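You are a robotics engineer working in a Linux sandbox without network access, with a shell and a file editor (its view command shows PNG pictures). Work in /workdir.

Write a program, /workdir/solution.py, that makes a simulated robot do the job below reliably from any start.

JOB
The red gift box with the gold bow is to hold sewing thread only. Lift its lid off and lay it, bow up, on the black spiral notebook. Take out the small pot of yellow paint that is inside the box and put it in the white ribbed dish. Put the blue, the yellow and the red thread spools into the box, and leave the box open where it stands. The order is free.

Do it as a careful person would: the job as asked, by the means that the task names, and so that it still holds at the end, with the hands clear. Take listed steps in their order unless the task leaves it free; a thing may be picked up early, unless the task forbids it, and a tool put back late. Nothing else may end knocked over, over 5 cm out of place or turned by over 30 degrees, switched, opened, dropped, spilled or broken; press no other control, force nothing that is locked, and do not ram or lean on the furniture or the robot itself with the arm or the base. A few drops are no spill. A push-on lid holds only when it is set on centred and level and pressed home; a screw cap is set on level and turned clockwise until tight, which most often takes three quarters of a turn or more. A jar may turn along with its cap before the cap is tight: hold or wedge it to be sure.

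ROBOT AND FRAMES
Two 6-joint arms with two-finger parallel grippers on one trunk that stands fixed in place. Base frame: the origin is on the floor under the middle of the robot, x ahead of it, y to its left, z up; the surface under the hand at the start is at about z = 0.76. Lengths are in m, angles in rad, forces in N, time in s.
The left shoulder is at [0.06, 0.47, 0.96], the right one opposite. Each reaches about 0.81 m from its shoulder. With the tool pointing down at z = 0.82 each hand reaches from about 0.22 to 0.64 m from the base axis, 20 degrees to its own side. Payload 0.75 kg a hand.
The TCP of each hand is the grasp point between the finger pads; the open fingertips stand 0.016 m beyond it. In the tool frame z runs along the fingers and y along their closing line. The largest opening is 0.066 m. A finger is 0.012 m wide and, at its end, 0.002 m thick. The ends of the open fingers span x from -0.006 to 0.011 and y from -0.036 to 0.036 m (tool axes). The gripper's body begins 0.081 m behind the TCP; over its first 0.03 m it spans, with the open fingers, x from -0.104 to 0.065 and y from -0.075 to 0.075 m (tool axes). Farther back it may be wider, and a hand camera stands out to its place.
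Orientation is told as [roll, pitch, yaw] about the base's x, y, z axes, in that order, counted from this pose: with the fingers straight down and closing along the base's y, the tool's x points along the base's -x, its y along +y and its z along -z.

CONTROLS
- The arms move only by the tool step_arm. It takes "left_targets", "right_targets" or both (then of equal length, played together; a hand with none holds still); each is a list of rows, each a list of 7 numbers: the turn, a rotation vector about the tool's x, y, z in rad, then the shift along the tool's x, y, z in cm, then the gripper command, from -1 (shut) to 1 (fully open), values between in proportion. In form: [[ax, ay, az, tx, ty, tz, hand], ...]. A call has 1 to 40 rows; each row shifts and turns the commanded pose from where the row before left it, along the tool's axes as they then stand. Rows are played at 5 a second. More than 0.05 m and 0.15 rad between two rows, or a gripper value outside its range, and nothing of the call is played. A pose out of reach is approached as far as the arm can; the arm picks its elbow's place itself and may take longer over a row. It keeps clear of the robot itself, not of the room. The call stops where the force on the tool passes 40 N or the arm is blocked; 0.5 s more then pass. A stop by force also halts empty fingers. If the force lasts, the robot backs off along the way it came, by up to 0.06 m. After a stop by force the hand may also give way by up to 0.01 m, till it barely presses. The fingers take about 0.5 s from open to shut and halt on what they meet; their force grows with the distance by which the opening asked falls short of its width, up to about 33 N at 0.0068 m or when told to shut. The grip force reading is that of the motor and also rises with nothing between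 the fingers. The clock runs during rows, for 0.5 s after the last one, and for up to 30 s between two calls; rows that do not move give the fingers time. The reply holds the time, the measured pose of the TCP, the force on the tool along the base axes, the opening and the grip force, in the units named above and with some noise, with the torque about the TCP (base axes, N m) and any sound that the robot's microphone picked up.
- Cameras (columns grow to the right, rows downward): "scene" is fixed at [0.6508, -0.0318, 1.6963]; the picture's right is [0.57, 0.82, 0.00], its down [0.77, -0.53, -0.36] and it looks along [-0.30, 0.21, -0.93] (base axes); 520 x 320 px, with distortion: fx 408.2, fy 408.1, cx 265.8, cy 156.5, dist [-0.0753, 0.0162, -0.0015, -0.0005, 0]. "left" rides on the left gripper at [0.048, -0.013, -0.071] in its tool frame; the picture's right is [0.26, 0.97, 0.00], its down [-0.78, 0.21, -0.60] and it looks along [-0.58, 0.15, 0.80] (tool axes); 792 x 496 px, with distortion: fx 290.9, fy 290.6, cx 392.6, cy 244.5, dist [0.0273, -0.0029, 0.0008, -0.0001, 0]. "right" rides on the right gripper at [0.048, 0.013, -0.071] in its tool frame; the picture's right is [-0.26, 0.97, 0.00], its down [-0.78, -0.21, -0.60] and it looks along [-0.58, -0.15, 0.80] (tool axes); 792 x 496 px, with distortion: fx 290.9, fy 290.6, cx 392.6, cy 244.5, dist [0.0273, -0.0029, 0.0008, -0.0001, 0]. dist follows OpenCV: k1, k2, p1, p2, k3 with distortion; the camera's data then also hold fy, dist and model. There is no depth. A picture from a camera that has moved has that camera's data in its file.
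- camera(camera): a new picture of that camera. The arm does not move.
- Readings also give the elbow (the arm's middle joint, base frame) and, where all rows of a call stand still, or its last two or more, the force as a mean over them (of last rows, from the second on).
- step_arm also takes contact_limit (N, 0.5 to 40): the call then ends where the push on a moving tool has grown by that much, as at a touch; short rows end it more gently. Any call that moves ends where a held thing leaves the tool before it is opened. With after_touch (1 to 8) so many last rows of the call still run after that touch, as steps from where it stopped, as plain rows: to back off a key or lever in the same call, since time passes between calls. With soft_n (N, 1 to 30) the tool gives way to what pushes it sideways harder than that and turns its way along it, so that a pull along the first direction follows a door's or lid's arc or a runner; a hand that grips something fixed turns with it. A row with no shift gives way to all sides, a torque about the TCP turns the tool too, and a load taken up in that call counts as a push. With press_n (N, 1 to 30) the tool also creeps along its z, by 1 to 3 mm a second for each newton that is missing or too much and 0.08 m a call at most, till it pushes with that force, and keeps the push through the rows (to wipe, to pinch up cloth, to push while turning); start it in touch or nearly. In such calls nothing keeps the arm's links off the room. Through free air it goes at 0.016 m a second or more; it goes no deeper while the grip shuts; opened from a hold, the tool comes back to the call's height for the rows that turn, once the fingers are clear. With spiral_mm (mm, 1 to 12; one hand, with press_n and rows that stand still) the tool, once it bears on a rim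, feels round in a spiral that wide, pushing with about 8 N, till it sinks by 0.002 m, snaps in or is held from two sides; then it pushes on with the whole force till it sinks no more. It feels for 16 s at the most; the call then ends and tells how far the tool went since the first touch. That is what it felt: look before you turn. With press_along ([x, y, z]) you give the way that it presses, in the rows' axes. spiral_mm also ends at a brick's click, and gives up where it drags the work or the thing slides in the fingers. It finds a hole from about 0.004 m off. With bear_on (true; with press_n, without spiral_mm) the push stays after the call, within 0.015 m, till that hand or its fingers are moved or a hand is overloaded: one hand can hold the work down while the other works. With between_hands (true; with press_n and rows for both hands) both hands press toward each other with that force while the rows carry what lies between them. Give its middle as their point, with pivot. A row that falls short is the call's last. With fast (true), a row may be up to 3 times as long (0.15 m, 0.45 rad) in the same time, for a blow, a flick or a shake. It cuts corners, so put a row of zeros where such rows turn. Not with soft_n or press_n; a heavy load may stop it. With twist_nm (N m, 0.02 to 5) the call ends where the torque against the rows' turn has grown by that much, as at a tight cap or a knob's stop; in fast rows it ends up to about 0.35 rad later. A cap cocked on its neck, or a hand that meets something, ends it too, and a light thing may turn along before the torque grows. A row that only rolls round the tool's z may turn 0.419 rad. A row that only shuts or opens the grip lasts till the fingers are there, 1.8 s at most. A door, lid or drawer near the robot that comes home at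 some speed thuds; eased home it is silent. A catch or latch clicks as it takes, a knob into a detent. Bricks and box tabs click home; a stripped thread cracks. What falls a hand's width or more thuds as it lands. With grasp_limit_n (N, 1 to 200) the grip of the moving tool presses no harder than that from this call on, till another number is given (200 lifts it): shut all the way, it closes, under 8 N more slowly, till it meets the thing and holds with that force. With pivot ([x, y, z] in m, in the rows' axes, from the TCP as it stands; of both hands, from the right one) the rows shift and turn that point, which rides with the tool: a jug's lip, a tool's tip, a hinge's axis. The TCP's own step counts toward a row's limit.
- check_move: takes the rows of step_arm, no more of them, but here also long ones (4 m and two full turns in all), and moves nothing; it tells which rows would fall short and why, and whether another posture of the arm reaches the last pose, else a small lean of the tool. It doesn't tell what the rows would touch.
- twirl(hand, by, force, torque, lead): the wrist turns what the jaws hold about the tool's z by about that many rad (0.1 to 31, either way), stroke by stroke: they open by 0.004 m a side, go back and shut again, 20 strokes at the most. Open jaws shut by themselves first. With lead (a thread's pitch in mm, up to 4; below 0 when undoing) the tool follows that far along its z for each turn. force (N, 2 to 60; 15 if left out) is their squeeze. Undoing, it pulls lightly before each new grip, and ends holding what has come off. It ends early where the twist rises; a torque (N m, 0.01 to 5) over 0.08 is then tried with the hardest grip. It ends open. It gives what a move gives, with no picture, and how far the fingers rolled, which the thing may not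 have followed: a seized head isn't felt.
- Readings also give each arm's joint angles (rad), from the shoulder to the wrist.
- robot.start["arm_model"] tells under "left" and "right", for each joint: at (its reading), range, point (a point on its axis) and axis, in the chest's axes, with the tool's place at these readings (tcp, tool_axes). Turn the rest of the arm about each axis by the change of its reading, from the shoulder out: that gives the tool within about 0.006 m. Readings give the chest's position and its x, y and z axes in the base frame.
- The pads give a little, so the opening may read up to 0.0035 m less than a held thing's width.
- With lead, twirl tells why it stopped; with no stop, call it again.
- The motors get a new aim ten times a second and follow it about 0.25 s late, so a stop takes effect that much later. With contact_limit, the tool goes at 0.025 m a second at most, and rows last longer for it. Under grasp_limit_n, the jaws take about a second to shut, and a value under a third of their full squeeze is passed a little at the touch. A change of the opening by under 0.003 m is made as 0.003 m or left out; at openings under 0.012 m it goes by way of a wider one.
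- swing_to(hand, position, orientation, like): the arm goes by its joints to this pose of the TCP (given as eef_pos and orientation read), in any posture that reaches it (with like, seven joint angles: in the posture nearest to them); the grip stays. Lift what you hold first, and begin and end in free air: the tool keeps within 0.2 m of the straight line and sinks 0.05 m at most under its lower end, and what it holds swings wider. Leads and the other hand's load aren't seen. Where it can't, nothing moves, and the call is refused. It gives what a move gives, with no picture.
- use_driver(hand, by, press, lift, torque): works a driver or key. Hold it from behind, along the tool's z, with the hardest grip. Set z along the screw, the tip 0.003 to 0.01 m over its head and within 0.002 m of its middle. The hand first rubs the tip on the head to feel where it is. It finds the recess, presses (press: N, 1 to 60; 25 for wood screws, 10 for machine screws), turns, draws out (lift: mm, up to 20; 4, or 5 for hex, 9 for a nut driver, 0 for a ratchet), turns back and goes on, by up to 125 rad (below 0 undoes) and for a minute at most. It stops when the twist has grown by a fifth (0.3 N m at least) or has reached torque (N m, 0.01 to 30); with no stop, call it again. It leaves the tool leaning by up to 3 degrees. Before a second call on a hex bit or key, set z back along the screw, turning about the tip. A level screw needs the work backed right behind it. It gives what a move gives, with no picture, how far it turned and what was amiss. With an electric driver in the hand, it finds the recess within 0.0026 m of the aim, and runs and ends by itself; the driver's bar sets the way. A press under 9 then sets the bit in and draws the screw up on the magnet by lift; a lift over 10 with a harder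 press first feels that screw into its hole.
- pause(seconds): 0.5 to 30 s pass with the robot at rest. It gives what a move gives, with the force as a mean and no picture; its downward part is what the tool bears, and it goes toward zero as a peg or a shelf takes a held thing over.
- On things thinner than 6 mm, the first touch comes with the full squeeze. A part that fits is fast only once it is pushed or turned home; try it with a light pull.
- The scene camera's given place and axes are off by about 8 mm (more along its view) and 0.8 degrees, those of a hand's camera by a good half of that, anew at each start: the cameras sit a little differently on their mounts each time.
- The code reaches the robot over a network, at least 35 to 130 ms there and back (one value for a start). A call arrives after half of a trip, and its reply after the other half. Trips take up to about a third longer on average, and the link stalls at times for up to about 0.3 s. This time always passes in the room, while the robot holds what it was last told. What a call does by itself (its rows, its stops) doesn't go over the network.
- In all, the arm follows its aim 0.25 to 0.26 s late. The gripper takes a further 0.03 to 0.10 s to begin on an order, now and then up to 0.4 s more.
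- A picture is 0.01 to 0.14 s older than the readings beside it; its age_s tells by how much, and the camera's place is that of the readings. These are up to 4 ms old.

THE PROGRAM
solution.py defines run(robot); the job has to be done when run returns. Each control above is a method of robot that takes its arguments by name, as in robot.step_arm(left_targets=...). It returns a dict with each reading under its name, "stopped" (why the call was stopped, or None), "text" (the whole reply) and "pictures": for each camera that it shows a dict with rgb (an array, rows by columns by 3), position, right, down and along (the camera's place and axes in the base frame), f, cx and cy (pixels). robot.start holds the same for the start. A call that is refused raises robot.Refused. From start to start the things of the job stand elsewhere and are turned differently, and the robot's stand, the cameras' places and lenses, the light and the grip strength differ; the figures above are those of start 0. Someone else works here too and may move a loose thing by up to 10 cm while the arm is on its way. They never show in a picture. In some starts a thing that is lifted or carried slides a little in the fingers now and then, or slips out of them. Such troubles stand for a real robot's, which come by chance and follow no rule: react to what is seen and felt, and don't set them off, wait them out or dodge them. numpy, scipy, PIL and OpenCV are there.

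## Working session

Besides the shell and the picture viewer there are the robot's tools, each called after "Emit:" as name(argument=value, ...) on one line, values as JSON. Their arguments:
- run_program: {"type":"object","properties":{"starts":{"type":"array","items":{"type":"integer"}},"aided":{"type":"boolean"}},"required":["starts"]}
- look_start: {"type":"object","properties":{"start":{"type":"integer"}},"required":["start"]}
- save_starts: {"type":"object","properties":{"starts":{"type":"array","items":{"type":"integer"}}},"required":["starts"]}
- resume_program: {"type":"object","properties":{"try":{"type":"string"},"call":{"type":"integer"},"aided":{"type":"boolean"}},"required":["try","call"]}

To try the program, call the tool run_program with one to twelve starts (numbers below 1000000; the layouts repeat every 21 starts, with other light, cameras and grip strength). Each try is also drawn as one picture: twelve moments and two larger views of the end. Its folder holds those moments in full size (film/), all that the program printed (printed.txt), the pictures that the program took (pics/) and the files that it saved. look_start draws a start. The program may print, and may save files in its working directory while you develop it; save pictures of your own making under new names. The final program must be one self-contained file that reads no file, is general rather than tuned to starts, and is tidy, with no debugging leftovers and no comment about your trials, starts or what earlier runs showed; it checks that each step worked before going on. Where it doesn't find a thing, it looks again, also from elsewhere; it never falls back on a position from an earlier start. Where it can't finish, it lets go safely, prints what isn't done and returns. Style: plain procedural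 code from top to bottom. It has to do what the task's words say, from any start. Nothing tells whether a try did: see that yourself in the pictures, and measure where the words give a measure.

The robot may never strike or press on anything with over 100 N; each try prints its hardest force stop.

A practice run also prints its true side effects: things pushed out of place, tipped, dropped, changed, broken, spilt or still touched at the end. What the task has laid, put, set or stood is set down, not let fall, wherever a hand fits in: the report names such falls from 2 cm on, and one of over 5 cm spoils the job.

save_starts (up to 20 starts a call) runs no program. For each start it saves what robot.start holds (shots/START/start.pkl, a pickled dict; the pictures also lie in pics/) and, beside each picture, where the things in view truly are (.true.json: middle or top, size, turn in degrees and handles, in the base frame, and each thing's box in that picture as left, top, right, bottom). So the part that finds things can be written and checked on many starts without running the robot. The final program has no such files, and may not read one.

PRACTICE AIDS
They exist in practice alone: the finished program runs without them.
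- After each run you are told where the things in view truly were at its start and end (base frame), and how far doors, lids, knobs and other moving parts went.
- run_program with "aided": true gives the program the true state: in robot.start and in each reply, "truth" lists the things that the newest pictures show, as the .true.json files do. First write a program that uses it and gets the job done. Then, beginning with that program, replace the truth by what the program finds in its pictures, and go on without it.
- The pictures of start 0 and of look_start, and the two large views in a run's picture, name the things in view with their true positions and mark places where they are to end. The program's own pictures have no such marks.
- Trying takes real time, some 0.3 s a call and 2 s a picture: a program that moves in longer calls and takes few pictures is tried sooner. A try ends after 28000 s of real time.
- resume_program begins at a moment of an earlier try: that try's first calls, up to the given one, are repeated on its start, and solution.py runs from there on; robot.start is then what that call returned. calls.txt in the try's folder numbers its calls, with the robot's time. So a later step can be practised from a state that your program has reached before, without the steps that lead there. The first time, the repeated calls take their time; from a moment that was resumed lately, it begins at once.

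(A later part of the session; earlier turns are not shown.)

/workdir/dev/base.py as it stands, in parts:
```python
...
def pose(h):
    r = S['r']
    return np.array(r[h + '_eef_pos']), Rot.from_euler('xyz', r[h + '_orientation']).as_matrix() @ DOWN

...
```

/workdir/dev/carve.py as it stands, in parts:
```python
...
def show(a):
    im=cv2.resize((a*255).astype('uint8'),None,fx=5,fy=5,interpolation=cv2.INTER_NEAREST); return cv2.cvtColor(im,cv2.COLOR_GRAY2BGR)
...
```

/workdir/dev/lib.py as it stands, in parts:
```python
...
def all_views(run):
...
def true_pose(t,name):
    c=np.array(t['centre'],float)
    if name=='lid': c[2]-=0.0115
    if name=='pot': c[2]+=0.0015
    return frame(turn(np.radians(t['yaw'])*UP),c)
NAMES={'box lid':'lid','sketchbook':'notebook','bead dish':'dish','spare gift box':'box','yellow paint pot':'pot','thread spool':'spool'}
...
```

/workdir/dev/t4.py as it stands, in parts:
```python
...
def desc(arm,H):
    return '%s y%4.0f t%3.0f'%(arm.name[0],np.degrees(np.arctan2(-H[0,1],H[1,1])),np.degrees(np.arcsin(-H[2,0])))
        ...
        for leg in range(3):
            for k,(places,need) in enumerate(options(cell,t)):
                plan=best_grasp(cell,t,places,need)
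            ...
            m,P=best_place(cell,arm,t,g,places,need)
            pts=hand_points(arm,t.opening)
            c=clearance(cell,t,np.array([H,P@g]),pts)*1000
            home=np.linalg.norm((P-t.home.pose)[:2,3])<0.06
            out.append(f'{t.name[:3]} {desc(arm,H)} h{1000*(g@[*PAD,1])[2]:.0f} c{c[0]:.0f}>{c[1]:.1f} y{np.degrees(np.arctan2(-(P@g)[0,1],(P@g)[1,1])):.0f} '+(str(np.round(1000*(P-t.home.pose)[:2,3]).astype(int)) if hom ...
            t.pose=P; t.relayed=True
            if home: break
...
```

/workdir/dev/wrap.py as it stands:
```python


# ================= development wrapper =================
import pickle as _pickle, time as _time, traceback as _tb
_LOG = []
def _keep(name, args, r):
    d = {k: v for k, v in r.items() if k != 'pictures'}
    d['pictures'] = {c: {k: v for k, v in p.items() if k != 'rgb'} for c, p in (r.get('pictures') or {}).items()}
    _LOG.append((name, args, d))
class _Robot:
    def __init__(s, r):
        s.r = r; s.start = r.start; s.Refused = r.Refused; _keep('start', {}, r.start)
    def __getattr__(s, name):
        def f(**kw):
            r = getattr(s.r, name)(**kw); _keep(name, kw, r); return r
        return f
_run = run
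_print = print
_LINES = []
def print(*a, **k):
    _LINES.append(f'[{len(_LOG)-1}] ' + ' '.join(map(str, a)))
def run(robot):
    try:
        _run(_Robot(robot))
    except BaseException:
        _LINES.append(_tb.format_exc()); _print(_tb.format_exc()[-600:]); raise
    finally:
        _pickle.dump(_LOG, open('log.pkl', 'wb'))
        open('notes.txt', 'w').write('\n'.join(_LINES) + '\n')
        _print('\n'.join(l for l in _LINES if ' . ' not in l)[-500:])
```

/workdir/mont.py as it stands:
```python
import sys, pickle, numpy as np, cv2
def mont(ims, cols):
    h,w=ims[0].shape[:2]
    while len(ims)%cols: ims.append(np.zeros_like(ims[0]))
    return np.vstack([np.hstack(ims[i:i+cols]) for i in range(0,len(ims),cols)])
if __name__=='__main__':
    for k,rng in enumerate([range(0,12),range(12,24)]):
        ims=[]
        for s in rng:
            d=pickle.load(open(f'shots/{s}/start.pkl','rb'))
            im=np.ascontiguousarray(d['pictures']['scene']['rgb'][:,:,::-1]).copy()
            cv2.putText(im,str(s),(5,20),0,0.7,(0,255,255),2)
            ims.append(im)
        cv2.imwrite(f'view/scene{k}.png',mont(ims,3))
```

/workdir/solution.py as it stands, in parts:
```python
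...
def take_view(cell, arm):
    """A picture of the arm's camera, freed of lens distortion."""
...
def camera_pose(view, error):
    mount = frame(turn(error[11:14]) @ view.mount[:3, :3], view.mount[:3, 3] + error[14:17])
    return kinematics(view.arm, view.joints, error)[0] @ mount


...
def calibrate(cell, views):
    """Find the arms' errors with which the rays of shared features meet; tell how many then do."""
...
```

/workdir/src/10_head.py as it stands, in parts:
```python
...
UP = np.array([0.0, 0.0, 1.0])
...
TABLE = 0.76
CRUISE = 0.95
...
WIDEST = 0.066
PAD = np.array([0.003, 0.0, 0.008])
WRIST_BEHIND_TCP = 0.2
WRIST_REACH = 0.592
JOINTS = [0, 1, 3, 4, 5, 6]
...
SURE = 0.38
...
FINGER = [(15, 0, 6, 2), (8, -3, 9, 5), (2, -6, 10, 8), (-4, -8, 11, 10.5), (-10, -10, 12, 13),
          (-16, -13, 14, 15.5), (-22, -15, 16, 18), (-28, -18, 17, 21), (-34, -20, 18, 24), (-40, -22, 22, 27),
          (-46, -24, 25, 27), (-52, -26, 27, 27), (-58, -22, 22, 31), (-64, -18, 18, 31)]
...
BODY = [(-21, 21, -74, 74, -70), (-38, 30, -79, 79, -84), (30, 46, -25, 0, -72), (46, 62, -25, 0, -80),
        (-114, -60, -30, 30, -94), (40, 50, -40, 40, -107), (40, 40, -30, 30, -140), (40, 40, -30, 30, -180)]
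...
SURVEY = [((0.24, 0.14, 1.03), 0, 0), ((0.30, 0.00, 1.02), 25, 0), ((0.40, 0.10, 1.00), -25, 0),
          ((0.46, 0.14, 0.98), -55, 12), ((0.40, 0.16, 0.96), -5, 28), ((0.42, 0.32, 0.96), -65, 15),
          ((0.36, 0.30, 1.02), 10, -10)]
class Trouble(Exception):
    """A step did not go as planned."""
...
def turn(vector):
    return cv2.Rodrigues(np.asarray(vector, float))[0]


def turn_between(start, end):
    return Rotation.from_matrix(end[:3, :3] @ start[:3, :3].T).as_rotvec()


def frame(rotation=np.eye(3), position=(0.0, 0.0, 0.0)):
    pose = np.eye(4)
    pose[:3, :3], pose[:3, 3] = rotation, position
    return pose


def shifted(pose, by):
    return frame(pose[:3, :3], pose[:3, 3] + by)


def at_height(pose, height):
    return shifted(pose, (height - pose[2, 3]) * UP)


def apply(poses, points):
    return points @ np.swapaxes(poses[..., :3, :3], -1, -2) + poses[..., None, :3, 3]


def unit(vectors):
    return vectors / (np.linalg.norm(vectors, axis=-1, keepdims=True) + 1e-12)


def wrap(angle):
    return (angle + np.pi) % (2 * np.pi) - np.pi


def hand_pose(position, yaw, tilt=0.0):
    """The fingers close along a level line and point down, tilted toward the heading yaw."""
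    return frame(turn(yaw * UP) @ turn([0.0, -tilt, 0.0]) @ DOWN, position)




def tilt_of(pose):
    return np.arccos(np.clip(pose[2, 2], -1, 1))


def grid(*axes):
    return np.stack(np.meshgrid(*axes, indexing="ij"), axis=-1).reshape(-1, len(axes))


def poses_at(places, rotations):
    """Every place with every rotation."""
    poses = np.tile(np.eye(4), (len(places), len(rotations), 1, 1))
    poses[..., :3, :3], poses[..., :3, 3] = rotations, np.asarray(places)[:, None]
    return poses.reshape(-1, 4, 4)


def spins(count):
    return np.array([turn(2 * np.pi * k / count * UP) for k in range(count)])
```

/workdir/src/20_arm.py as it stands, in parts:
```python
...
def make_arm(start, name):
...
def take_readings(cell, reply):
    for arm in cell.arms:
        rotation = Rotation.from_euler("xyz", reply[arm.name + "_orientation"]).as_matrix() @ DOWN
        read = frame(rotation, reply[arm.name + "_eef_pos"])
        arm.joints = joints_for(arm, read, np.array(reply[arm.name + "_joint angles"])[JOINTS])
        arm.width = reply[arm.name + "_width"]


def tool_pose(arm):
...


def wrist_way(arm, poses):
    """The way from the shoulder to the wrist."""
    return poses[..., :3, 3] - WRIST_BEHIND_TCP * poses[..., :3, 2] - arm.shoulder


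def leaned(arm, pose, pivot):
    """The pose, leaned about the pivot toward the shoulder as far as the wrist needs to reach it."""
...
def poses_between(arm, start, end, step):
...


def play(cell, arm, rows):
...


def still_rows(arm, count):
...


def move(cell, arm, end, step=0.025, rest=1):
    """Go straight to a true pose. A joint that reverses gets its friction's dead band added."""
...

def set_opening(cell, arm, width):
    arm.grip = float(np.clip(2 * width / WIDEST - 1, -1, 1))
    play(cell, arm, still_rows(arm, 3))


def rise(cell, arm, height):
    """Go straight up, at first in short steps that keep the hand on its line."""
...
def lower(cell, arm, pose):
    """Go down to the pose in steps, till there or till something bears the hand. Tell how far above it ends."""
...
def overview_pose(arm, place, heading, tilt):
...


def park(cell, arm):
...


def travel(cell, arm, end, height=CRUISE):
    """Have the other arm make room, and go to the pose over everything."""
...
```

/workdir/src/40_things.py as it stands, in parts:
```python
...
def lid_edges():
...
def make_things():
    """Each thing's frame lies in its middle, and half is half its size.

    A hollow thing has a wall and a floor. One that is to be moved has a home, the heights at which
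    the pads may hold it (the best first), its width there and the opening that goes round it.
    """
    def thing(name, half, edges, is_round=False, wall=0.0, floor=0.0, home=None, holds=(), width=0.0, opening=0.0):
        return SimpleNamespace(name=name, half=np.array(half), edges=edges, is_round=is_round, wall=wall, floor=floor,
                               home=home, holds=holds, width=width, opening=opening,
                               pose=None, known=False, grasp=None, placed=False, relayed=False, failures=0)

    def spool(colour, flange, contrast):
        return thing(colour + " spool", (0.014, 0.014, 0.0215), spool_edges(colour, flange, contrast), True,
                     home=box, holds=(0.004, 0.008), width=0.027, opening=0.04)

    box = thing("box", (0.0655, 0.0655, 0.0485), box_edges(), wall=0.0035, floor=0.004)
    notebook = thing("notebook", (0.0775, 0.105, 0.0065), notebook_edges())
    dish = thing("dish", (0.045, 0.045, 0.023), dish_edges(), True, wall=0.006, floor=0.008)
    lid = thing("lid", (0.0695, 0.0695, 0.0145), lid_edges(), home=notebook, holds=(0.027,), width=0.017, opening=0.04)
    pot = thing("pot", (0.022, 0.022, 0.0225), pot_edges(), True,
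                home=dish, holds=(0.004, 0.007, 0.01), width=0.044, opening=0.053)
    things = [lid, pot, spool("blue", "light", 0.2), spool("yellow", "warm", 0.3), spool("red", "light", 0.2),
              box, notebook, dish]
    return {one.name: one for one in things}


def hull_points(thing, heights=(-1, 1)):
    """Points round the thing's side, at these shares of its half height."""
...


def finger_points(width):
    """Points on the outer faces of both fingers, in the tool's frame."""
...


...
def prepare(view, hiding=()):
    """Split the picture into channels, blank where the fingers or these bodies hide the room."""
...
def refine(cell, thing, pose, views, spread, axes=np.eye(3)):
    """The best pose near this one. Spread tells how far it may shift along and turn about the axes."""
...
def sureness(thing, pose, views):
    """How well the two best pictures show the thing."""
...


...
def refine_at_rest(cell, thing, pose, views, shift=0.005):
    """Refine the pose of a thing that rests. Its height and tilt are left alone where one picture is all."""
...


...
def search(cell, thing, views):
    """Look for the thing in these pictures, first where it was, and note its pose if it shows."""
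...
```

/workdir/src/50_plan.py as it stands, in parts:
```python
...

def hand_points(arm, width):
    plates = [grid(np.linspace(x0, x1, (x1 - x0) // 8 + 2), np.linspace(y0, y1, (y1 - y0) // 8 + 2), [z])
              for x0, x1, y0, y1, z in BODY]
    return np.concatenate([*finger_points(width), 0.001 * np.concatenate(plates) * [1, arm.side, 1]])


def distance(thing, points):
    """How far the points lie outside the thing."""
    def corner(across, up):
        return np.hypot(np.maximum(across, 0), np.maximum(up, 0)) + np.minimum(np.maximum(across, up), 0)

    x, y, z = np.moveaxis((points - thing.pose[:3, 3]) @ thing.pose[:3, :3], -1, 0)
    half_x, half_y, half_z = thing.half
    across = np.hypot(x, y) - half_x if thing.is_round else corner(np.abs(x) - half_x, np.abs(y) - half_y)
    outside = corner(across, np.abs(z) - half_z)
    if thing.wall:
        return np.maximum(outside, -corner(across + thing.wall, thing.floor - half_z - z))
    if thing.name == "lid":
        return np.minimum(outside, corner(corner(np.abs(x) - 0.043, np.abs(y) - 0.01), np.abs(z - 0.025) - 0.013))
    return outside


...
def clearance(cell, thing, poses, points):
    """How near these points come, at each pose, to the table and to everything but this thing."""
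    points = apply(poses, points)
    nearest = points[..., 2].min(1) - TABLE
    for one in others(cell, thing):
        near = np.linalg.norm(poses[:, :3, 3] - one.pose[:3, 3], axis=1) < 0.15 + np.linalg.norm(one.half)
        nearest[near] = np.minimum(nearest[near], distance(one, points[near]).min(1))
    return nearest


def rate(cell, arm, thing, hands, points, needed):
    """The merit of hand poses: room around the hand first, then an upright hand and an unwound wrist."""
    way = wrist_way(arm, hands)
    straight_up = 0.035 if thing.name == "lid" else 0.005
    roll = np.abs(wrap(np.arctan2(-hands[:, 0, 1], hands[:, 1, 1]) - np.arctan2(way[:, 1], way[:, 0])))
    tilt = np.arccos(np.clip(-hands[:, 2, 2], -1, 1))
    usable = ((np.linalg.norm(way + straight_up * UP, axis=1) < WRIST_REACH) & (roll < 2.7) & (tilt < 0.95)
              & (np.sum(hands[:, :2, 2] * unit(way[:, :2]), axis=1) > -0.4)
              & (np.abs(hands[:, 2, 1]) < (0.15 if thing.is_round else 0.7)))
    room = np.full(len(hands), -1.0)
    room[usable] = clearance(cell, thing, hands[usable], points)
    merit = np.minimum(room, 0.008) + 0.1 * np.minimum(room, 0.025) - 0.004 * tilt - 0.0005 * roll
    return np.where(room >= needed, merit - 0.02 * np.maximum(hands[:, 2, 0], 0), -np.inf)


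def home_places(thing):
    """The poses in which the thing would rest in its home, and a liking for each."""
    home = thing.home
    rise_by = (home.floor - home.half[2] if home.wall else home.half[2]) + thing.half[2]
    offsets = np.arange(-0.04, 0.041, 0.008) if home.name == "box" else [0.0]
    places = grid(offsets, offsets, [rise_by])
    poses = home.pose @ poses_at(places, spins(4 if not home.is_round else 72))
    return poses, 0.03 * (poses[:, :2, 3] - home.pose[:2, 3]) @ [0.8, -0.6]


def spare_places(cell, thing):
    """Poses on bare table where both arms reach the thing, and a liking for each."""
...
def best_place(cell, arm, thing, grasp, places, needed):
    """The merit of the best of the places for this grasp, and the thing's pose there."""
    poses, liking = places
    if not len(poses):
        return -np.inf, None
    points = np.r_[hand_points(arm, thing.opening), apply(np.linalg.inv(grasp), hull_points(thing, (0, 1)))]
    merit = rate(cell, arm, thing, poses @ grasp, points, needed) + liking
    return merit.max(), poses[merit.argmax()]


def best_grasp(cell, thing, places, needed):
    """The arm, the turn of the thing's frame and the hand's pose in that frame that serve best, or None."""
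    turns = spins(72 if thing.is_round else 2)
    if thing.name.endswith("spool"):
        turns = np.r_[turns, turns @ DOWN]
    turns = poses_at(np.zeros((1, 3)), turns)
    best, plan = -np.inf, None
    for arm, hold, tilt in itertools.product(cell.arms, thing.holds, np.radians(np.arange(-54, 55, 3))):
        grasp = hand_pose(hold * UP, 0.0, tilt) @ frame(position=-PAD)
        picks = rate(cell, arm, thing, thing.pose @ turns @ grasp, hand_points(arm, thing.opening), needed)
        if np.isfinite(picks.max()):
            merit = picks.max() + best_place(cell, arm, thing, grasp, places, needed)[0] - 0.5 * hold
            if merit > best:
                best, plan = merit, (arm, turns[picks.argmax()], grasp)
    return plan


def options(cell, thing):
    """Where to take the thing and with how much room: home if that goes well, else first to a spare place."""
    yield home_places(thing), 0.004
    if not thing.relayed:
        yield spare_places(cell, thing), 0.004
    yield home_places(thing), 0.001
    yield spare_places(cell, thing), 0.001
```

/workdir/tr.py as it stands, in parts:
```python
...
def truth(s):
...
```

```bash
cd /workdir && python - <<'E'
s=open('src/40_things.py').read()
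s=s.replace("the pads may hold it (the best first), its width there and the opening that goes round it.","the pads may hold it, its width there, and the openings with which to go round it and to let it go.")
s=s.replace("holds=(), width=0.0, opening=0.0):","holds=(), width=0.0, openings=()):").replace("width=width, opening=opening,","width=width, openings=openings,")
s=s.replace("width=0.027, opening=0.04)","width=0.027, openings=(0.04, 0.038))").replace('''lid_edges(), home=notebook, holds=(0.027,), width=0.017, opening=0.04)''','''lid_edges(),
                home=notebook, holds=(0.027,), width=0.017, openings=(0.04, 0.04))''')
s=s.replace("holds=(0.004, 0.007, 0.01), width=0.044, opening=0.053)","holds=(0.004, 0.007, 0.01, 0.013), width=0.044, openings=(0.053, 0.049))")
open('src/40_things.py','w').write(s)
s=open('src/50_plan.py').read()
s=s.replace("np.r_[hand_points(arm, thing.opening),","np.r_[hand_points(arm, thing.openings[1]),").replace("hand_points(arm, thing.opening), needed)","hand_points(arm, thing.openings[0]), needed)")
s=s.replace("np.minimum(room, 0.008) + 0.1","np.minimum(room, 0.006) + 0.1").replace("0.03 * (poses","0.05 * (poses")
s=s.replace('''    offsets = np.arange(-0.04, 0.041, 0.008) if home.name == "box" else [0.0]
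    places = grid(offsets, offsets, [rise_by])
    poses = home.pose @ poses_at(places, spins(4 if not home.is_round else 72))
    return poses, 0.05 * (poses[:, :2, 3] - home.pose[:2, 3]) @ [0.8, -0.6]
''','''    offsets = np.arange(-0.04, 0.041, 0.008) if home.name == "box" else [0.0]
    poses = home.pose @ poses_at(grid(offsets, offsets, [rise_by]), spins(72 if home.is_round else 4))
    return poses, 0.05 * (poses[:, :2, 3] - home.pose[:2, 3]) @ [0.9, -0.4]
''')
s=s.replace('''    yield home_places(thing), 0.001
''','''    yield home_places(thing), -0.002
''')
s=s.replace("    points = apply(poses, points)\n","    points = apply(poses.astype(np.float32), points.astype(np.float32))\n")
s=s.replace("np.moveaxis((points - thing.pose[:3, 3]) @ thing.pose[:3, :3], -1, 0)","np.moveaxis(apply(np.linalg.inv(thing.pose).astype(np.float32), points), -1, 0)").replace("half_x, half_y, half_z = thing.half\n","half_x, half_y, half_z = thing.half.tolist()\n")
open('src/50_plan.py','w').write(s)
s=open('dev/t4.py').read()
s=s.replace("pts=hand_points(arm,t.opening)\n            c=clearance(cell,t,np.array([H,P@g]),pts)*1000","c=[1000*clearance(cell,t,X[None],hand_points(arm,w))[0] for X,w in zip((H,P@g),t.openings)]")
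s=s.replace("            t.pose=P;","            if not home: out[-1]=f'{t.name[:3]} {desc(arm,H)} c{c[0]:.0f} R'\n            if t.name=='lid': out.pop()\n            t.pose=P;")
open('dev/t4.py','w').write(s)
E
(python dev/t4.py "[0,1,3,6,8]" > /tmp/a.txt &  python dev/t4.py "[17,19,20,5,7]" > /tmp/b.txt; wait; cat /tmp/a.txt /tmp/b.txt)
```

```text
0 20s pot l y -45 t  3 c5 R | pot r y  60 t 21 h13 c28>5.4 y40 [0 0] | blu r y  46 t -0 c18 R | blu l y -35 t -0 h4 c19>10.5 y-0 [16  0] | yel l y -79 t  6 h4 c18>7.4 y-90 [  0 -32] | red l y  -5 t -0 h4 c18>6.0 y-90 [ 0 32]
1 19s pot l y -45 t  3 c5 R | pot l y -55 t 36 h7 c22>-0.7 y-40 [0 0] | blu r y  49 t -0 c16 R | blu l y -55 t -0 h4 c19>10.5 y-0 [0 0] | yel r y  40 t -0 c18 R | yel l y -55 t 12 h4 c18>5.1 y-0 [40  0] | red l y -63 t 12 h4 c18>5.1 y-90 [  0 -40]
3 18s pot l y  -0 t 12 c4 R | pot r y  55 t 30 h7 c22>1.7 y40 [0 0] | blu r y  61 t 18 c17 R | blu l y -60 t  3 h4 c18>9.5 y-0 [-24   0] | yel r y  40 t -0 c18 R | yel l y -50 t 15 h8 c22>6.2 y-0 [16  0] | red l y -51 t -0 c18 R | red l y -60 t -0 h4 c19>4.0 y-90 [-8 32]
6 20s pot l y -45 t  3 c5 R | pot l y -60 t 24 h13 c28>4.0 y-45 [0 0] | blu l y -37 t -0 h4 c18>9.0 y-0 [24  0] | yel l y -56 t -0 h4 c18>6.0 y90 [  0 -32] | red l y  10 t -0 h4 c18>6.0 y-90 [ 0 32]
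8 17s pot l y -45 t  3 c5 R | pot r y  60 t 18 h13 c28>5.4 y45 [0 0] | blu l y -60 t  9 h4 c18>6.7 y-0 [32  0] | yel r y  33 t -0 c18 R | yel l y -60 t -0 h4 c19>10.5 y-0 [-8  0] | red l y  12 t  6 h4 c16>7.0 y-90 [  0 -32]
17 15s pot l y -45 t  3 c5 R | pot l y -70 t 33 h4 c19>-1.3 y-47 [0 0] | blu l y -60 t -0 h4 c18>10.5 y-0 [16  0] | yel l y -72 t 15 h8 c14>7.2 y-90 [  0 -40] | red l y -54 t -0 h4 c18>6.0 y-90 [ 0 32]
19 20s pot l y  -0 t 15 h13 c4>5.5 y-56 [0 0] | blu l y  -0 t  3 h4 c16>9.5 y-0 [24  0] | yel r y  46 t -0 c18 R | yel l y -60 t  6 h4 c18>7.4 y-90 [  0 -32] | red l y -60 t -0 h4 c18>6.0 y-90 [ 0 32]
20 22s pot l y -45 t  3 c5 R | pot r y  55 t 24 h13 c28>5.2 y43 [0 0] | blu r y  59 t -0 c18 R | blu l y -35 t -0 h4 c19>10.5 y-0 [16  0] | yel r y  46 t -0 c18 R | yel l y -45 t  6 h4 c18>7.4 y-90 [  0 -32] | red l y -61 t -0 h4 c18>6.0 y-90 [ 0 32]
5 14s pot l y -45 t  3 c5 R | pot r y  55 t 21 h13 c28>5.4 y40 [0 0] | blu l y -61 t 18 h8 c21>5.1 y-0 [40  0] | yel l y -66 t 18 h8 c21>5.1 y-90 [  0 -40] | red l y -61 t -0 h4 c18>6.0 y-90 [ 0 32]
7 21s pot l y -45 t  3 c5 R | pot l y -55 t 24 h13 c28>4.0 y-45 [0 0] | blu l y -57 t -0 h4 c18>9.0 y-0 [24  0] | yel l y -63 t 12 h4 c18>5.1 y-90 [  0 -40] | red r y  48 t -0 c18 R | red l y -55 t -0 h4 c19>6.0 y-90 [ 0 32]
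```

```bash
cd /workdir && cat > dev/t5.py <<'E'
import sys,time; sys.path.insert(0,'/workdir/dev')
from lib import *
from tr import truth
cell,V,L=all_views('009_start8')
os.chdir('/workdir')
F=np.array(FINGER,float); zz=np.arange(15,-64,-2.)
FINGER[:]=[(z,*[np.interp(-z,-F[:,0],F[:,k]) for k in (1,2,3)]) for z in zz]
for s in (1,3,17):
    cell.things=th=make_things()
    for t in truth(s):
        if t['name'] in NAMES and 'centre' in t and NAMES[t['name']] in('dish','lid'):
            th[NAMES[t['name']]].pose=true_pose(t,NAMES[t['name']])
    th['box'].pose=at_height(th['lid'].pose,0.8085); th['box'].known=th['dish'].known=True
    pot=th['pot']; c=th['dish'].pose[:3,3]
    for reach in (0.592,0.600):
      for lean in (0,5,10):
        for off in (0,0.004):
          row=[]
          for hold in (0.007,0.01,0.013,0.016):
            best=(-9,)
            for arm in cell.arms:
              pts=hand_points(arm,0.049)
              for tilt in range(15,56,2):
                g=hand_pose(hold*UP,0,np.radians(tilt))@frame(position=-PAD)
                P=poses_at([[*c[:2],0.7905]],spins(72)); P[:,:3,3]+=off*P[:,:3,0]
                R=turn(np.radians(lean)*unit(np.cross(UP,arm.shoulder-c))); P[:,:3,:3]=R@P[:,:3,:3]; P[:,2,3]+=0.022*np.radians(lean); P[:,:2,3]+=0.0225*R[:2,2]
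                H=P@g; H=H[np.linalg.norm(wrist_way(arm,H),axis=1)<reach]
                if len(H):
                    cl=clearance(cell,pot,H,pts); k=cl.argmax()
                    if cl[k]>best[0]: best=(cl[k],arm.name[0],tilt,round(np.degrees(np.arctan2(-H[k,0,1],H[k,1,1]))))
            row.append('%5.1f %s t%d y%4d'%(1000*best[0],*best[1:]))
          print(s,reach,lean,off,' | '.join(row))
E
python dev/t5.py
```

```text
1 0.592 0 0  -1.2 l t37 y -30 |   0.2 r t41 y  30 |   2.0 r t41 y  30 |   3.3 r t41 y  30
1 0.592 0 0.004  -0.5 l t37 y -35 |   0.7 r t43 y  45 |   2.0 r t43 y  45 |   3.2 r t43 y  45
1 0.592 5 0  -0.7 r t35 y  40 |   0.9 r t35 y  40 |   2.1 r t35 y  40 |   3.4 r t35 y  40
1 0.592 5 0.004  -0.3 r t37 y  40 |   1.0 r t37 y  40 |   2.2 r t37 y  40 |   4.3 r t35 y  40
1 0.592 10 0  -0.2 r t29 y  40 |   1.0 r t29 y  40 |   2.2 r t29 y  40 |   3.5 r t29 y  40
1 0.592 10 0.004   0.1 r t31 y  40 |   1.2 r t31 y  40 |   3.3 r t29 y  40 |   4.9 r t29 y  40
1 0.6 0 0  -0.5 l t35 y -30 |   0.8 r t37 y  40 |   2.1 r t37 y  40 |   3.4 r t37 y  40
1 0.6 0 0.004  -0.5 l t37 y -35 |   0.8 r t39 y  35 |   2.5 r t39 y  35 |   4.1 r t39 y  35
1 0.6 5 0  -0.4 r t33 y  40 |   0.9 r t33 y  40 |   2.2 r t31 y  40 |   3.7 r t31 y  40
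1 0.6 5 0.004  -0.1 r t33 y  40 |   1.5 r t33 y  40 |   3.1 r t33 y  40 |   4.7 r t33 y  40
1 0.6 10 0  -0.1 r t27 y  40 |   1.0 r t27 y  40 |   2.6 r t25 y  40 |   4.1 r t25 y  40
1 0.6 10 0.004   0.5 r t27 y  40 |   2.1 r t27 y  40 |   3.7 r t27 y  40 |   4.9 r t27 y  40
3 0.592 0 0  -0.0 r t31 y  25 |   1.4 r t31 y  25 |   2.9 r t31 y  25 |   4.4 r t31 y  25
3 0.592 0 0.004   1.1 r t31 y  35 |   2.3 r t31 y  35 |   3.4 r t31 y  45 |   4.5 r t31 y  45
3 0.592 5 0   0.5 r t25 y  40 |   1.9 r t25 y  40 |   3.3 r t25 y  40 |   4.8 r t25 y  40
3 0.592 5 0.004   1.5 r t25 y  40 |   2.6 r t25 y  40 |   3.7 r t25 y  40 |   4.8 r t25 y  40
3 0.592 10 0   0.9 r t19 y  40 |   2.3 r t19 y  40 |   3.6 r t19 y  40 |   4.9 r t19 y  40
3 0.592 10 0.004   1.8 r t19 y  40 |   2.8 r t19 y  40 |   3.9 r t19 y  40 |   5.0 r t19 y  40
3 0.6 0 0   1.0 r t27 y  35 |   2.4 r t27 y  35 |   3.6 r t27 y  45 |   4.7 r t27 y  40
3 0.6 0 0.004   1.2 r t29 y  45 |   2.3 r t29 y  35 |   3.5 r t29 y  45 |   4.7 r t29 y  25
3 0.6 5 0   1.4 r t21 y  40 |   2.6 r t21 y  40 |   3.7 r t21 y  40 |   4.8 r t21 y  40
3 0.6 5 0.004   1.6 r t23 y  40 |   2.7 r t23 y  40 |   3.7 r t23 y  40 |   5.1 r t23 y  40
3 0.6 10 0   1.3 r t17 y  40 |   2.6 r t17 y  40 |   3.7 r t17 y  40 |   4.9 r t19 y  40
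3 0.6 10 0.004   1.9 r t17 y  40 |   2.9 r t17 y  40 |   4.0 r t17 y  40 |   5.3 r t17 y  40
17 0.592 0 0  -1.3 l t39 y -15 |  -0.9 l t43 y   0 |   0.1 l t47 y   0 |   0.1 l t47 y   0
17 0.592 0 0.004  -1.1 l t37 y -20 |   0.1 l t45 y   0 |   0.1 l t45 y   0 |   0.3 l t43 y  -5
17 0.592 5 0  -1.2 l t27 y -35 |  -0.3 l t31 y -10 |   0.6 l t31 y -10 |   2.3 l t33 y -10
17 0.592 5 0.004  -1.0 l t31 y -35 |  -0.2 l t35 y  -5 |   0.8 l t37 y   0 |   1.9 l t37 y   0
17 0.592 10 0  -0.8 l t27 y -35 |  -0.7 l t23 y -10 |   0.8 l t23 y -10 |   2.3 l t23 y -10
17 0.592 10 0.004  -1.0 l t29 y -35 |  -0.9 l t29 y  -5 |   1.2 l t25 y -10 |   2.3 l t25 y -10
17 0.6 0 0  -0.5 l t37 y  -5 |   0.4 l t37 y  -5 |   1.0 l t39 y   0 |   2.3 l t39 y   0
17 0.6 0 0.004  -0.6 l t41 y   0 |   0.1 l t43 y   0 |   0.1 l t43 y   0 |   0.3 l t43 y  -5
17 0.6 5 0  -1.2 l t27 y -35 |  -0.2 l t31 y  -5 |   1.5 l t27 y -10 |   3.0 l t29 y -10
17 0.6 5 0.004  -1.0 l t31 y -35 |  -0.2 l t35 y  -5 |   0.9 l t35 y   0 |   1.9 l t37 y   0
17 0.6 10 0  -0.8 l t27 y -35 |  -0.3 l t21 y -10 |   1.2 l t21 y -10 |   2.6 l t21 y -10
17 0.6 10 0.004  -0.7 l t21 y -20 |   0.3 l t23 y  -5 |   1.8 l t21 y -15 |   2.6 l t23 y -10
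```

```bash
cd /workdir && python - <<'E'
s=open('src/10_head.py').read()
s=s.replace("WRIST_REACH = 0.592","WRIST_REACH = 0.598")
open('src/10_head.py','w').write(s)
s=open('src/20_arm.py').read()
s=s.replace("poses[..., :3, 2] - arm.shoulder\n","poses[..., :3, 2] - arm.shoulder - arm.error[8:11]\n")
open('src/20_arm.py','w').write(s)
s=open('src/40_things.py').read()
s=s.replace("holds=(0.004, 0.007, 0.01, 0.013)","holds=(0.005, 0.009, 0.0125, 0.016)")
open('src/40_things.py','w').write(s)
s=open('src/50_plan.py').read()
a=s.index('def hand_points'); b=s.index('def distance')
s=s[:a]+'''def hand_points(arm, width):
    points = [*finger_points(width)]
    for x0, x1, y0, y1, z in BODY:
        count = 8 + (x1 - x0) * (y1 - y0) // 200
        shares = np.r_[grid([0, 1], [0, 0.5, 1]), np.c_[np.arange(count) * 0.618 % 1, np.linspace(0, 1, count)]]
        points.append(0.001 * np.c_[[x0, y0] + shares * [x1 - x0, y1 - y0], np.full(len(shares), z)] * [1, arm.side, 1])
    return np.concatenate(points)


'''+s[b:]
s=s.replace("yield home_places(thing), -0.002","yield home_places(thing), 0.0005").replace("- 0.5 * hold","- 0.3 * hold")
open('src/50_plan.py','w').write(s)
E
cat > src/60_act.py <<'E'


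# ---------------------------------------------------------------- looking

def load_points(arm):
    """The outline of what the hand holds, in the tool's frame."""
    return [apply(np.linalg.inv(arm.held.grasp), 1.08 * hull_points(arm.held))] if arm.held else []


def survey(cell, scatter):
    """Pictures of the whole work area, taken by each hand that is free."""
    views = []
    for arm in cell.arms[::-1]:
        for place, heading, tilt in SURVEY * (not arm.held):
            offset = scatter * cell.random.uniform(-1, 1, 3)
            travel(cell, arm, overview_pose(arm, place + offset * [0.04, 0.04, 0], heading + 25 * offset[2], tilt))
            views.append(take_view(cell, arm))
    return views


def views_round(cell, point):
    """Three pictures of a place from different sides."""
    arm = min(cell.arms, key=lambda arm: np.linalg.norm(point - arm.shoulder) - 0.1 * arm.side + bool(arm.held))
    dx, dy, _ = point - arm.shoulder
    views = []
    for heading, tilt in ((-0.7, 0.1), (0.0, 0.0), (0.7, 0.1)):
        pose = hand_pose([*point[:2], TABLE + 0.03], np.arctan2(dy, dx) + heading, tilt)
        pose = leaned(arm, pose @ frame(position=[0.03, 0.0, -0.18]), pose[:3, 3])
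        travel(cell, arm, at_height(pose, max(pose[2, 3], CRUISE)))
        views.append(prepare(take_view(cell, arm), load_points(arm)))
    return views


def find(cell, *things):
    """Look for things near the first one's last place, and then all over the table for those that don't show."""
    if things[0].pose is not None:
        views = views_round(cell, things[0].pose[:3, 3])
        things = [thing for thing in things if not search(cell, thing, views)]
    for _ in range(2):
        if things:
            cell.overview = [prepare(view) for view in survey(cell, 1.0)]
            things = [thing for thing in things if not search(cell, thing, cell.overview)]
    if things:
        raise Trouble(f"the {things[0].name} was not found")


def get_bearings(cell):
    """Calibrate the arms, find what shows, and take the height of the table from the closed box."""
    lid, box = cell.things["lid"], cell.things["box"]
    views = survey(cell, 0.0)
    for _ in range(2):
        if calibrate(cell, views) >= 80:
            break
        views += survey(cell, 1.0)
    cell.overview = [prepare(view) for view in views]
    if not search(cell, lid, cell.overview):
        find(cell, lid)
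    too_high = lid.pose[2, 3] - (TABLE + 0.0855)
    for arm in cell.arms:
        arm.error[10] -= too_high
    for view in cell.overview:
        view.camera = camera_pose(view, view.arm.error)
    lid.pose = shifted(lid.pose, -too_high * UP)
    box.pose, box.known = frame(turn(yaw_of(lid.pose) * UP), [*lid.pose[:2, 3], TABLE + box.half[2]]), True
    for thing in cell.things.values():
        if thing.name not in ("lid", "box", "pot"):
            search(cell, thing, cell.overview)


def glance(cell, thing, view):
    """Correct a thing's pose from one close picture. Tell how far it lay off, which is endless if it doesn't show."""
    pose = refine_at_rest(cell, thing, thing.pose, [view], 0.003)
    print(' . glance', thing.name, np.round(1000 * (pose - thing.pose)[:3, 3], 1), 'sure %.2f' % sureness(thing, pose, [view]))  # DEV
    if sureness(thing, pose, [view]) < 0.8 * SURE:
        return np.inf
    off, thing.pose = np.linalg.norm((pose - thing.pose)[:3, 3]), pose
    return off


def check_load(cell, arm, view):
    """Make sure that the thing is still held, and see how it now sits between the fingers."""
    thing, tool = arm.held, tool_pose(arm)
    if arm.width < 0.5 * thing.width:
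        raise Trouble(f"the {thing.name} has left the hand")
    before = tool @ np.linalg.inv(thing.grasp)
    pose = refine(cell, thing, before, [view], np.array([0.002, 0.0005, 0.003, 0.01, 0.06, 0.01]), tool[:3, :3])
    print(' . load', thing.name, np.round(1000 * tool[:3, :3].T @ (pose - before)[:3, 3], 1), np.round(np.degrees(tool[:3, :3].T @ turn_between(before, pose)), 1), 'sure %.2f -> %.2f' % (sureness(thing, before, [view]), sureness(thing, pose, [view])), 'w', arm.width)  # DEV
    if sureness(thing, pose, [view]) > max(SURE, 1.15 * sureness(thing, before, [view])):
        thing.grasp = np.linalg.inv(pose) @ tool


# ---------------------------------------------------------------- moving things

def safe_height(cell, arm, thing, start, end, points):
    """The lowest height of the TCP at which these points of the hand pass over everything from start to end."""
    path = np.array([start, *poses_between(arm, start, end, 0.01)])
    for height in np.arange(max(start[2, 3], end[2, 3]) + 0.045, CRUISE, 0.01):
        path[:, 2, 3] = height
        if clearance(cell, thing, np.array([leaned(arm, pose, pose[:3, 3]) for pose in path]), points).min() > 0.02:
            return height
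    return CRUISE


def viewpoint(pose, height):
    """A pose at this height over a grasp, drawn back so that the camera has the place in sight."""
    back = UP - pose[:3, 2]
    return shifted(pose, back / back[2] * (height - pose[2, 3]))


def pick_up(cell, thing, arm, turned, grasp):
    def target():
        return thing.pose @ turned @ grasp

    arm.grip = 2 * thing.openings[0] / WIDEST - 1
    travel(cell, arm, viewpoint(target(), max(target()[2, 3] + 0.08, 0.9)))
    for above in (0.07, 0.03, 0.0):
        if glance(cell, thing, prepare(take_view(cell, arm))) > 0.012 and above:
            thing.known = False
            raise Trouble(f"the {thing.name} is not where it was")
        if above == 0.07:
            move(cell, arm, at_height(target(), tool_pose(arm)[2, 3]))
            continue
        if lower(cell, arm, shifted(target(), above * UP)) > 0.005:
            raise Trouble(f"something was in the way down to the {thing.name}")
    set_opening(cell, arm, 0.0)


def run(robot):
    pass
E
python - <<'E'
s=open('/workdir/src/60_act.py').read()
s=s[:s.index('def pick_up')]+'''def pick_up(cell, thing, arm, turned, grasp):
    def target():
        return thing.pose @ turned @ grasp

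    def look_again():
        if glance(cell, thing, prepare(take_view(cell, arm))) > 0.012:
            raise Trouble(f"the {thing.name} is not where it was")

    def go_down(pose):
        if lower(cell, arm, pose) > 0.005:
            raise Trouble(f"something is in the way down to the {thing.name}")

    arm.grip = grip_for(thing.openings[0])
    travel(cell, arm, viewpoint(target(), max(target()[2, 3] + 0.08, 0.9)))
    look_again()
    move(cell, arm, at_height(target(), tool_pose(arm)[2, 3]))
    go_down(shifted(target(), 0.03 * UP))
    play(cell, arm, still_rows(arm, 2))
    look_again()
    go_down(target())
    print(' . at grasp', np.round(1000 * (tool_pose(arm) - target())[:3, 3], 1), np.round(np.degrees(turn_between(target(), tool_pose(arm))), 1))  # DEV
    set_opening(cell, arm, 0.0)
    print(' . width', arm.width)  # DEV
    if not -0.007 < arm.width - thing.width < 0.005:
        raise Trouble(f"the fingers did not close on the {thing.name}")
    arm.held, thing.placed = thing, False
    thing.grasp = np.linalg.inv(thing.pose @ turned) @ tool_pose(arm)
    rise(cell, arm, tool_pose(arm)[2, 3] + 0.045)
    check_load(cell, arm, prepare(take_view(cell, arm)))


def carry_over(cell, arm, goal):
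    """Carry the load to where the camera sees the goal, no higher than needed."""
    thing, end = arm.held, goal @ arm.held.grasp
    points = np.concatenate([hand_points(arm, arm.width), *load_points(arm)])
    height = safe_height(cell, arm, thing, shifted(tool_pose(arm), -0.045 * UP), end, points)
    travel(cell, arm, viewpoint(end, height), height)


def choose_place(cell, arm, choices):
    """The first of the choices that the held thing can be set down on, and the pose there."""
    for where, places, needed in choices:
        merit, goal = best_place(cell, arm, arm.held, arm.held.grasp, places, needed)
        if np.isfinite(merit):
            return where, goal
    raise Trouble(f"there is no room to set the {arm.held.name} down")


def put_down(cell, arm, to_home):
    """Set the held thing down in its home or on a spare place. Tell which it was."""
    thing, home = arm.held, arm.held.home

    def choices():
        if to_home and home.known:
            yield True, home_places(thing), 0.0
        yield False, spare_places(cell, thing), 0.002

    for _ in range(4):
        at_home, goal = choose_place(cell, arm, choices())
        carry_over(cell, arm, goal)
        view = take_view(cell, arm)
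        check_load(cell, arm, prepare(view))
        if at_home and home.wall and glance(cell, home, prepare(view, load_points(arm))) > 0.012:
            find(cell, home)
            continue
        rough_goal, (at_home, goal) = goal, choose_place(cell, arm, choices())
        if np.linalg.norm((goal - rough_goal)[:3, 3]) < 0.02 and np.linalg.norm(turn_between(goal, rough_goal)) < 0.5:
            break
    else:
        raise Trouble(f"no steady place was seen for the {thing.name}")
    end = shifted(goal @ thing.grasp, -0.001 * UP)
    move(cell, arm, at_height(end, tool_pose(arm)[2, 3]))
    left = lower(cell, arm, end)
    print(' . at place', np.round(1000 * (tool_pose(arm) - end)[:3, 3], 1), np.round(np.degrees(turn_between(end, tool_pose(arm))), 1), at_home)  # DEV
    if left > 0.012:
        raise Trouble(f"something is in the way down for the {thing.name}")
    arm.held, thing.pose = None, goal
    set_opening(cell, arm, thing.openings[1])
    rise(cell, arm, CRUISE)
    return at_home


def is_home(thing):
    home = thing.home
    if not (thing.known and home.known):
        return False
    local = np.linalg.inv(home.pose) @ thing.pose
    off = np.abs(local[:3, 3])
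    if home.name == "notebook":
        return off[0] < 0.02 and off[1] < 0.04 and off[2] < 0.028 and tilt_of(local) < 0.07
    if home.name == "dish":
        return np.hypot(*off[:2]) < 0.018 and off[2] < 0.013 and tilt_of(local) < 0.3
    return max(off[:2]) < 0.055 and off[2] < 0.035


def fetch(cell, thing):
    """Take a thing one leg of its way home, and look where it has come to rest."""
    for one in (thing.home, thing):
        if not one.known:
            find(cell, one)
    for to_home, places, needed in options(cell, thing):
        plan = best_grasp(cell, thing, places, needed)
        if plan:
            break
    else:
        raise Trouble(f"no hand gets at the {thing.name}")
    print(' . plan', thing.name, plan[0].name, 'home' if to_home else 'spare', needed, 'tilt %.0f hold %.4f' % (np.degrees(np.arcsin(-plan[2][2, 0])), (plan[2] @ [*PAD, 1])[2]))  # DEV
    pick_up(cell, thing, *plan)
    thing.placed = put_down(cell, plan[0], to_home)
    thing.relayed = not thing.placed
    find(cell, thing, *[thing.home] * thing.placed)
    if thing.placed and not is_home(thing):
        raise Trouble(f"the {thing.name} does not rest on the {thing.home.name} as it should")


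def let_go(cell):
    """Set down what a hand still holds, and get the hands clear."""
    for arm in cell.arms:
        if arm.held and arm.width > 0.5 * arm.held.width:
            try:
                rise(cell, arm, tool_pose(arm)[2, 3] + 0.045)
                put_down(cell, arm, False)
            except Trouble as trouble:
                print(trouble)
        if arm.held:
            thing, arm.held = arm.held, None
            thing.pose = tool_pose(arm) @ np.linalg.inv(thing.grasp)
            if arm.width > 0.5 * thing.width:
                lower(cell, arm, shifted(tool_pose(arm), (TABLE + thing.half[2] - thing.pose[2, 3]) * UP))
                set_opening(cell, arm, thing.openings[1])
        elif arm.grip == -1:
            set_opening(cell, arm, arm.width + 0.008)
        rise(cell, arm, CRUISE)


# ---------------------------------------------------------------- the job

def undone(cell):
    return [thing for thing in cell.things.values() if thing.home and not (thing.placed and is_home(thing))]


def work(cell):
    lid, box, pot = (cell.things[name] for name in ("lid", "box", "pot"))
    checked = False
    for _ in range(40):
        waiting = [thing for thing in undone(cell) if thing.failures < 5]
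        if checked and not waiting:
            return
        thing = waiting[0] if waiting else None
        try:
            if not waiting:
                checked = True
                find(cell, box, *[one for one in cell.things.values() if one.home is box and one.placed])
                find(cell, pot, pot.home)
                find(cell, lid, lid.home)
            elif thing is not lid and pot.pose is None:
                pot.pose = at_height(box.pose, TABLE + box.floor + pot.half[2])
                find(cell, box, pot)
            else:
                checked = False
                fetch(cell, thing)
        except Trouble as trouble:
            print(trouble)
            let_go(cell)
            if thing:
                thing.failures += 1
                thing.known = False


def run(robot):
    cell = SimpleNamespace(robot=robot, arms=[make_arm(robot.start, name) for name in ("left", "right")],
                           things=make_things(), overview=[], random=np.random.default_rng(0))
    take_readings(cell, robot.start)
    try:
        get_bearings(cell)
        work(cell)
        for arm in cell.arms:
            park(cell, arm)
    except (Trouble, robot.Refused) as trouble:
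        print(trouble)
    for thing in undone(cell):
        print(f"Not done: the {thing.name} is not at the {thing.home.name}.")
'''
open('/workdir/src/60_act.py','w').write(s)
s=open('/workdir/src/50_plan.py').read()
s=s.replace("yield home_places","yield True, home_places").replace("yield spare_places","yield False, spare_places")
open('/workdir/src/50_plan.py','w').write(s)
s=open('/workdir/src/20_arm.py').read()
s=s.replace('''def set_opening(cell, arm, width):
    arm.grip = float(np.clip(2 * width / WIDEST - 1, -1, 1))
''','''def grip_for(width):
    return float(np.clip(2 * width / WIDEST - 1, -1, 1))


def set_opening(cell, arm, width):
    arm.grip = grip_for(width)
''')
open('/workdir/src/20_arm.py','w').write(s)
s=open('/workdir/src/10_head.py').read()
s=s.replace('''def grid(''','''def yaw_of(pose):
    return np.arctan2(pose[1, 0], pose[0, 0])


def grid(''')
open('/workdir/src/10_head.py','w').write(s)
s=open('/workdir/dev/t4.py').read()
s=s.replace("for k,(places,need)","for k,(_,places,need)")
open('/workdir/dev/t4.py','w').write(s)
E
cat > build.sh <<'E'
#!/bin/bash
cd /workdir
if [ "$1" = final ]; then cat src/*.py | grep -v '# DEV$' > solution.py; else cat src/*.py dev/wrap.py > solution.py; fi
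python -c "compile(open('solution.py').read(),'s','exec')"
E
chmod +x build.sh; ./build.sh; python dev/t4.py "[17,1]"
```

```text
17 9s pot l y -45 t  3 c5 R | pot l y -80 t 39 h9 c24>1.4 y-2 [0 0] | blu l y -60 t -0 h4 c18>9.0 y-0 [24  0] | yel l y -72 t 12 h4 c14>6.1 y-90 [  0 -40] | red l y -54 t -0 h4 c18>6.0 y-90 [ 0 32]
1 10s pot l y -45 t  3 c5 R | pot r y  60 t 39 h16 c28>4.8 y40 [0 0] | blu r y  49 t -0 c16 R | blu l y -55 t -0 h4 c19>10.5 y-0 [8 0] | yel r y  40 t -0 c18 R | yel l y -55 t 12 h4 c18>6.1 y-90 [  0 -40] | red l y -63 t -0 h4 c18>6.0 y-0 [-32   0]
```

Emit:
run_program(starts=[0], aided=true)

```text
start 0: the program ran to its end; ended at 830 s after 512 calls; force stops 9, the hardest at 40 N; side effects: none; picture: runs/010_start0/film.png
truly, at the start (base frame, m): box lid middle [0.5, 0.1, 0.857], turned -90.0 degrees; sketchbook middle [0.5, 0.29, 0.766], turned -90.0 degrees; bead dish top [0.55, -0.04, 0.768], turned -90.0 degrees; thread spool middle [0.403, -0.119, 0.781], turned 126.0 degrees; thread spool middle [0.412, -0.024, 0.781], turned 156.0 degrees; thread spool middle [0.381, 0.127, 0.781], turned -35.0 degrees; spare gift box middle [0.5, 0.1, 0.808], turned -90.0 degrees; moss bag middle [0.339, -0.25, 0.77]; bead dish middle [0.55, -0.04, 0.783], turned -90.0 degrees; silicone finger cap middle [0.548, 0.408, 0.767], turned 161.0 degrees; display base middle [0.55, -0.135, 0.766], turned -90.0 degrees; silicone finger cap middle [0.6, 0.423, 0.767], turned -137.0 degrees
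truly, at the end (base frame, m): box lid middle [0.503, 0.277, 0.799], turned -3.0 degrees; sketchbook middle [0.5, 0.29, 0.766], turned -90.0 degrees; yellow paint pot middle [0.551, -0.04, 0.789], turned -139.0 degrees; bead dish top [0.55, -0.04, 0.768], turned -90.0 degrees; thread spool middle [0.251, 0.101, 0.774], turned -170.0 degrees; spare box top [0.497, 0.098, 0.764], turned -99.0 degrees; thread spool middle [0.412, -0.024, 0.781], turned 156.0 degrees; thread spool middle [0.381, 0.127, 0.781], turned -35.0 degrees; yellow paint pot lid middle [0.551, -0.04, 0.809], turned -139.0 degrees; spare gift box middle [0.497, 0.098, 0.808], turned -99.0 degrees; bead dish middle [0.55, -0.04, 0.783], turned -90.0 degrees; display base middle [0.55, -0.135, 0.766], turned -90.0 degrees; moss bag middle [0.339, -0.25, 0.77]; yarn comb middle [0.77, -0.14, 0.762], turned -82.0 degrees; paint rag middle [0.608, -0.367, 0.761], its own corners [[0.498, -0.274, 0.761], [0.513, -0.471, 0.761], [0.711, -0.457, 0.761], [0.696, -0.26, 0.761]], 100% lying open
truly, parts that move: doll head turns from 0 (shut) to 90 (open) degrees: 0 at the start, 0 to 0 on the way, 0 at the end; glue gun trigger turns from 0 (shut) to 17 (open) degrees: -0 at the start, -0 to -0 on the way, -0 at the end; glue gun switch slides from 0 (shut) to 8 (open) mm: 8 at the start, 8 to 8 on the way, 8 at the end; glue gun stand turns from 70 (shut) to 0 (open) degrees: 0 at the start, 0 to 0 on the way, 0 at the end; doll right arm turns from 0 (shut) to 60 (open) degrees: -0 at the start, -0 to -0 on the way, -0 at the end
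 the tool passed its limit at 40 N (the readings are from after the stop); the commanded pose is now the measured one
[512] the left arm stopped: stopped in row 3 (left hand): the force on the tool passed its limit at 40 N (the readings are from after the stop); the commanded pose is now the measured one
[512] Not done: the pot is not at the dish.
[512] Not done: the blue spool is not at the box.
[512] Not done: the yellow spool is not at the box.
[512] Not done: the red spool is not at the box.
```

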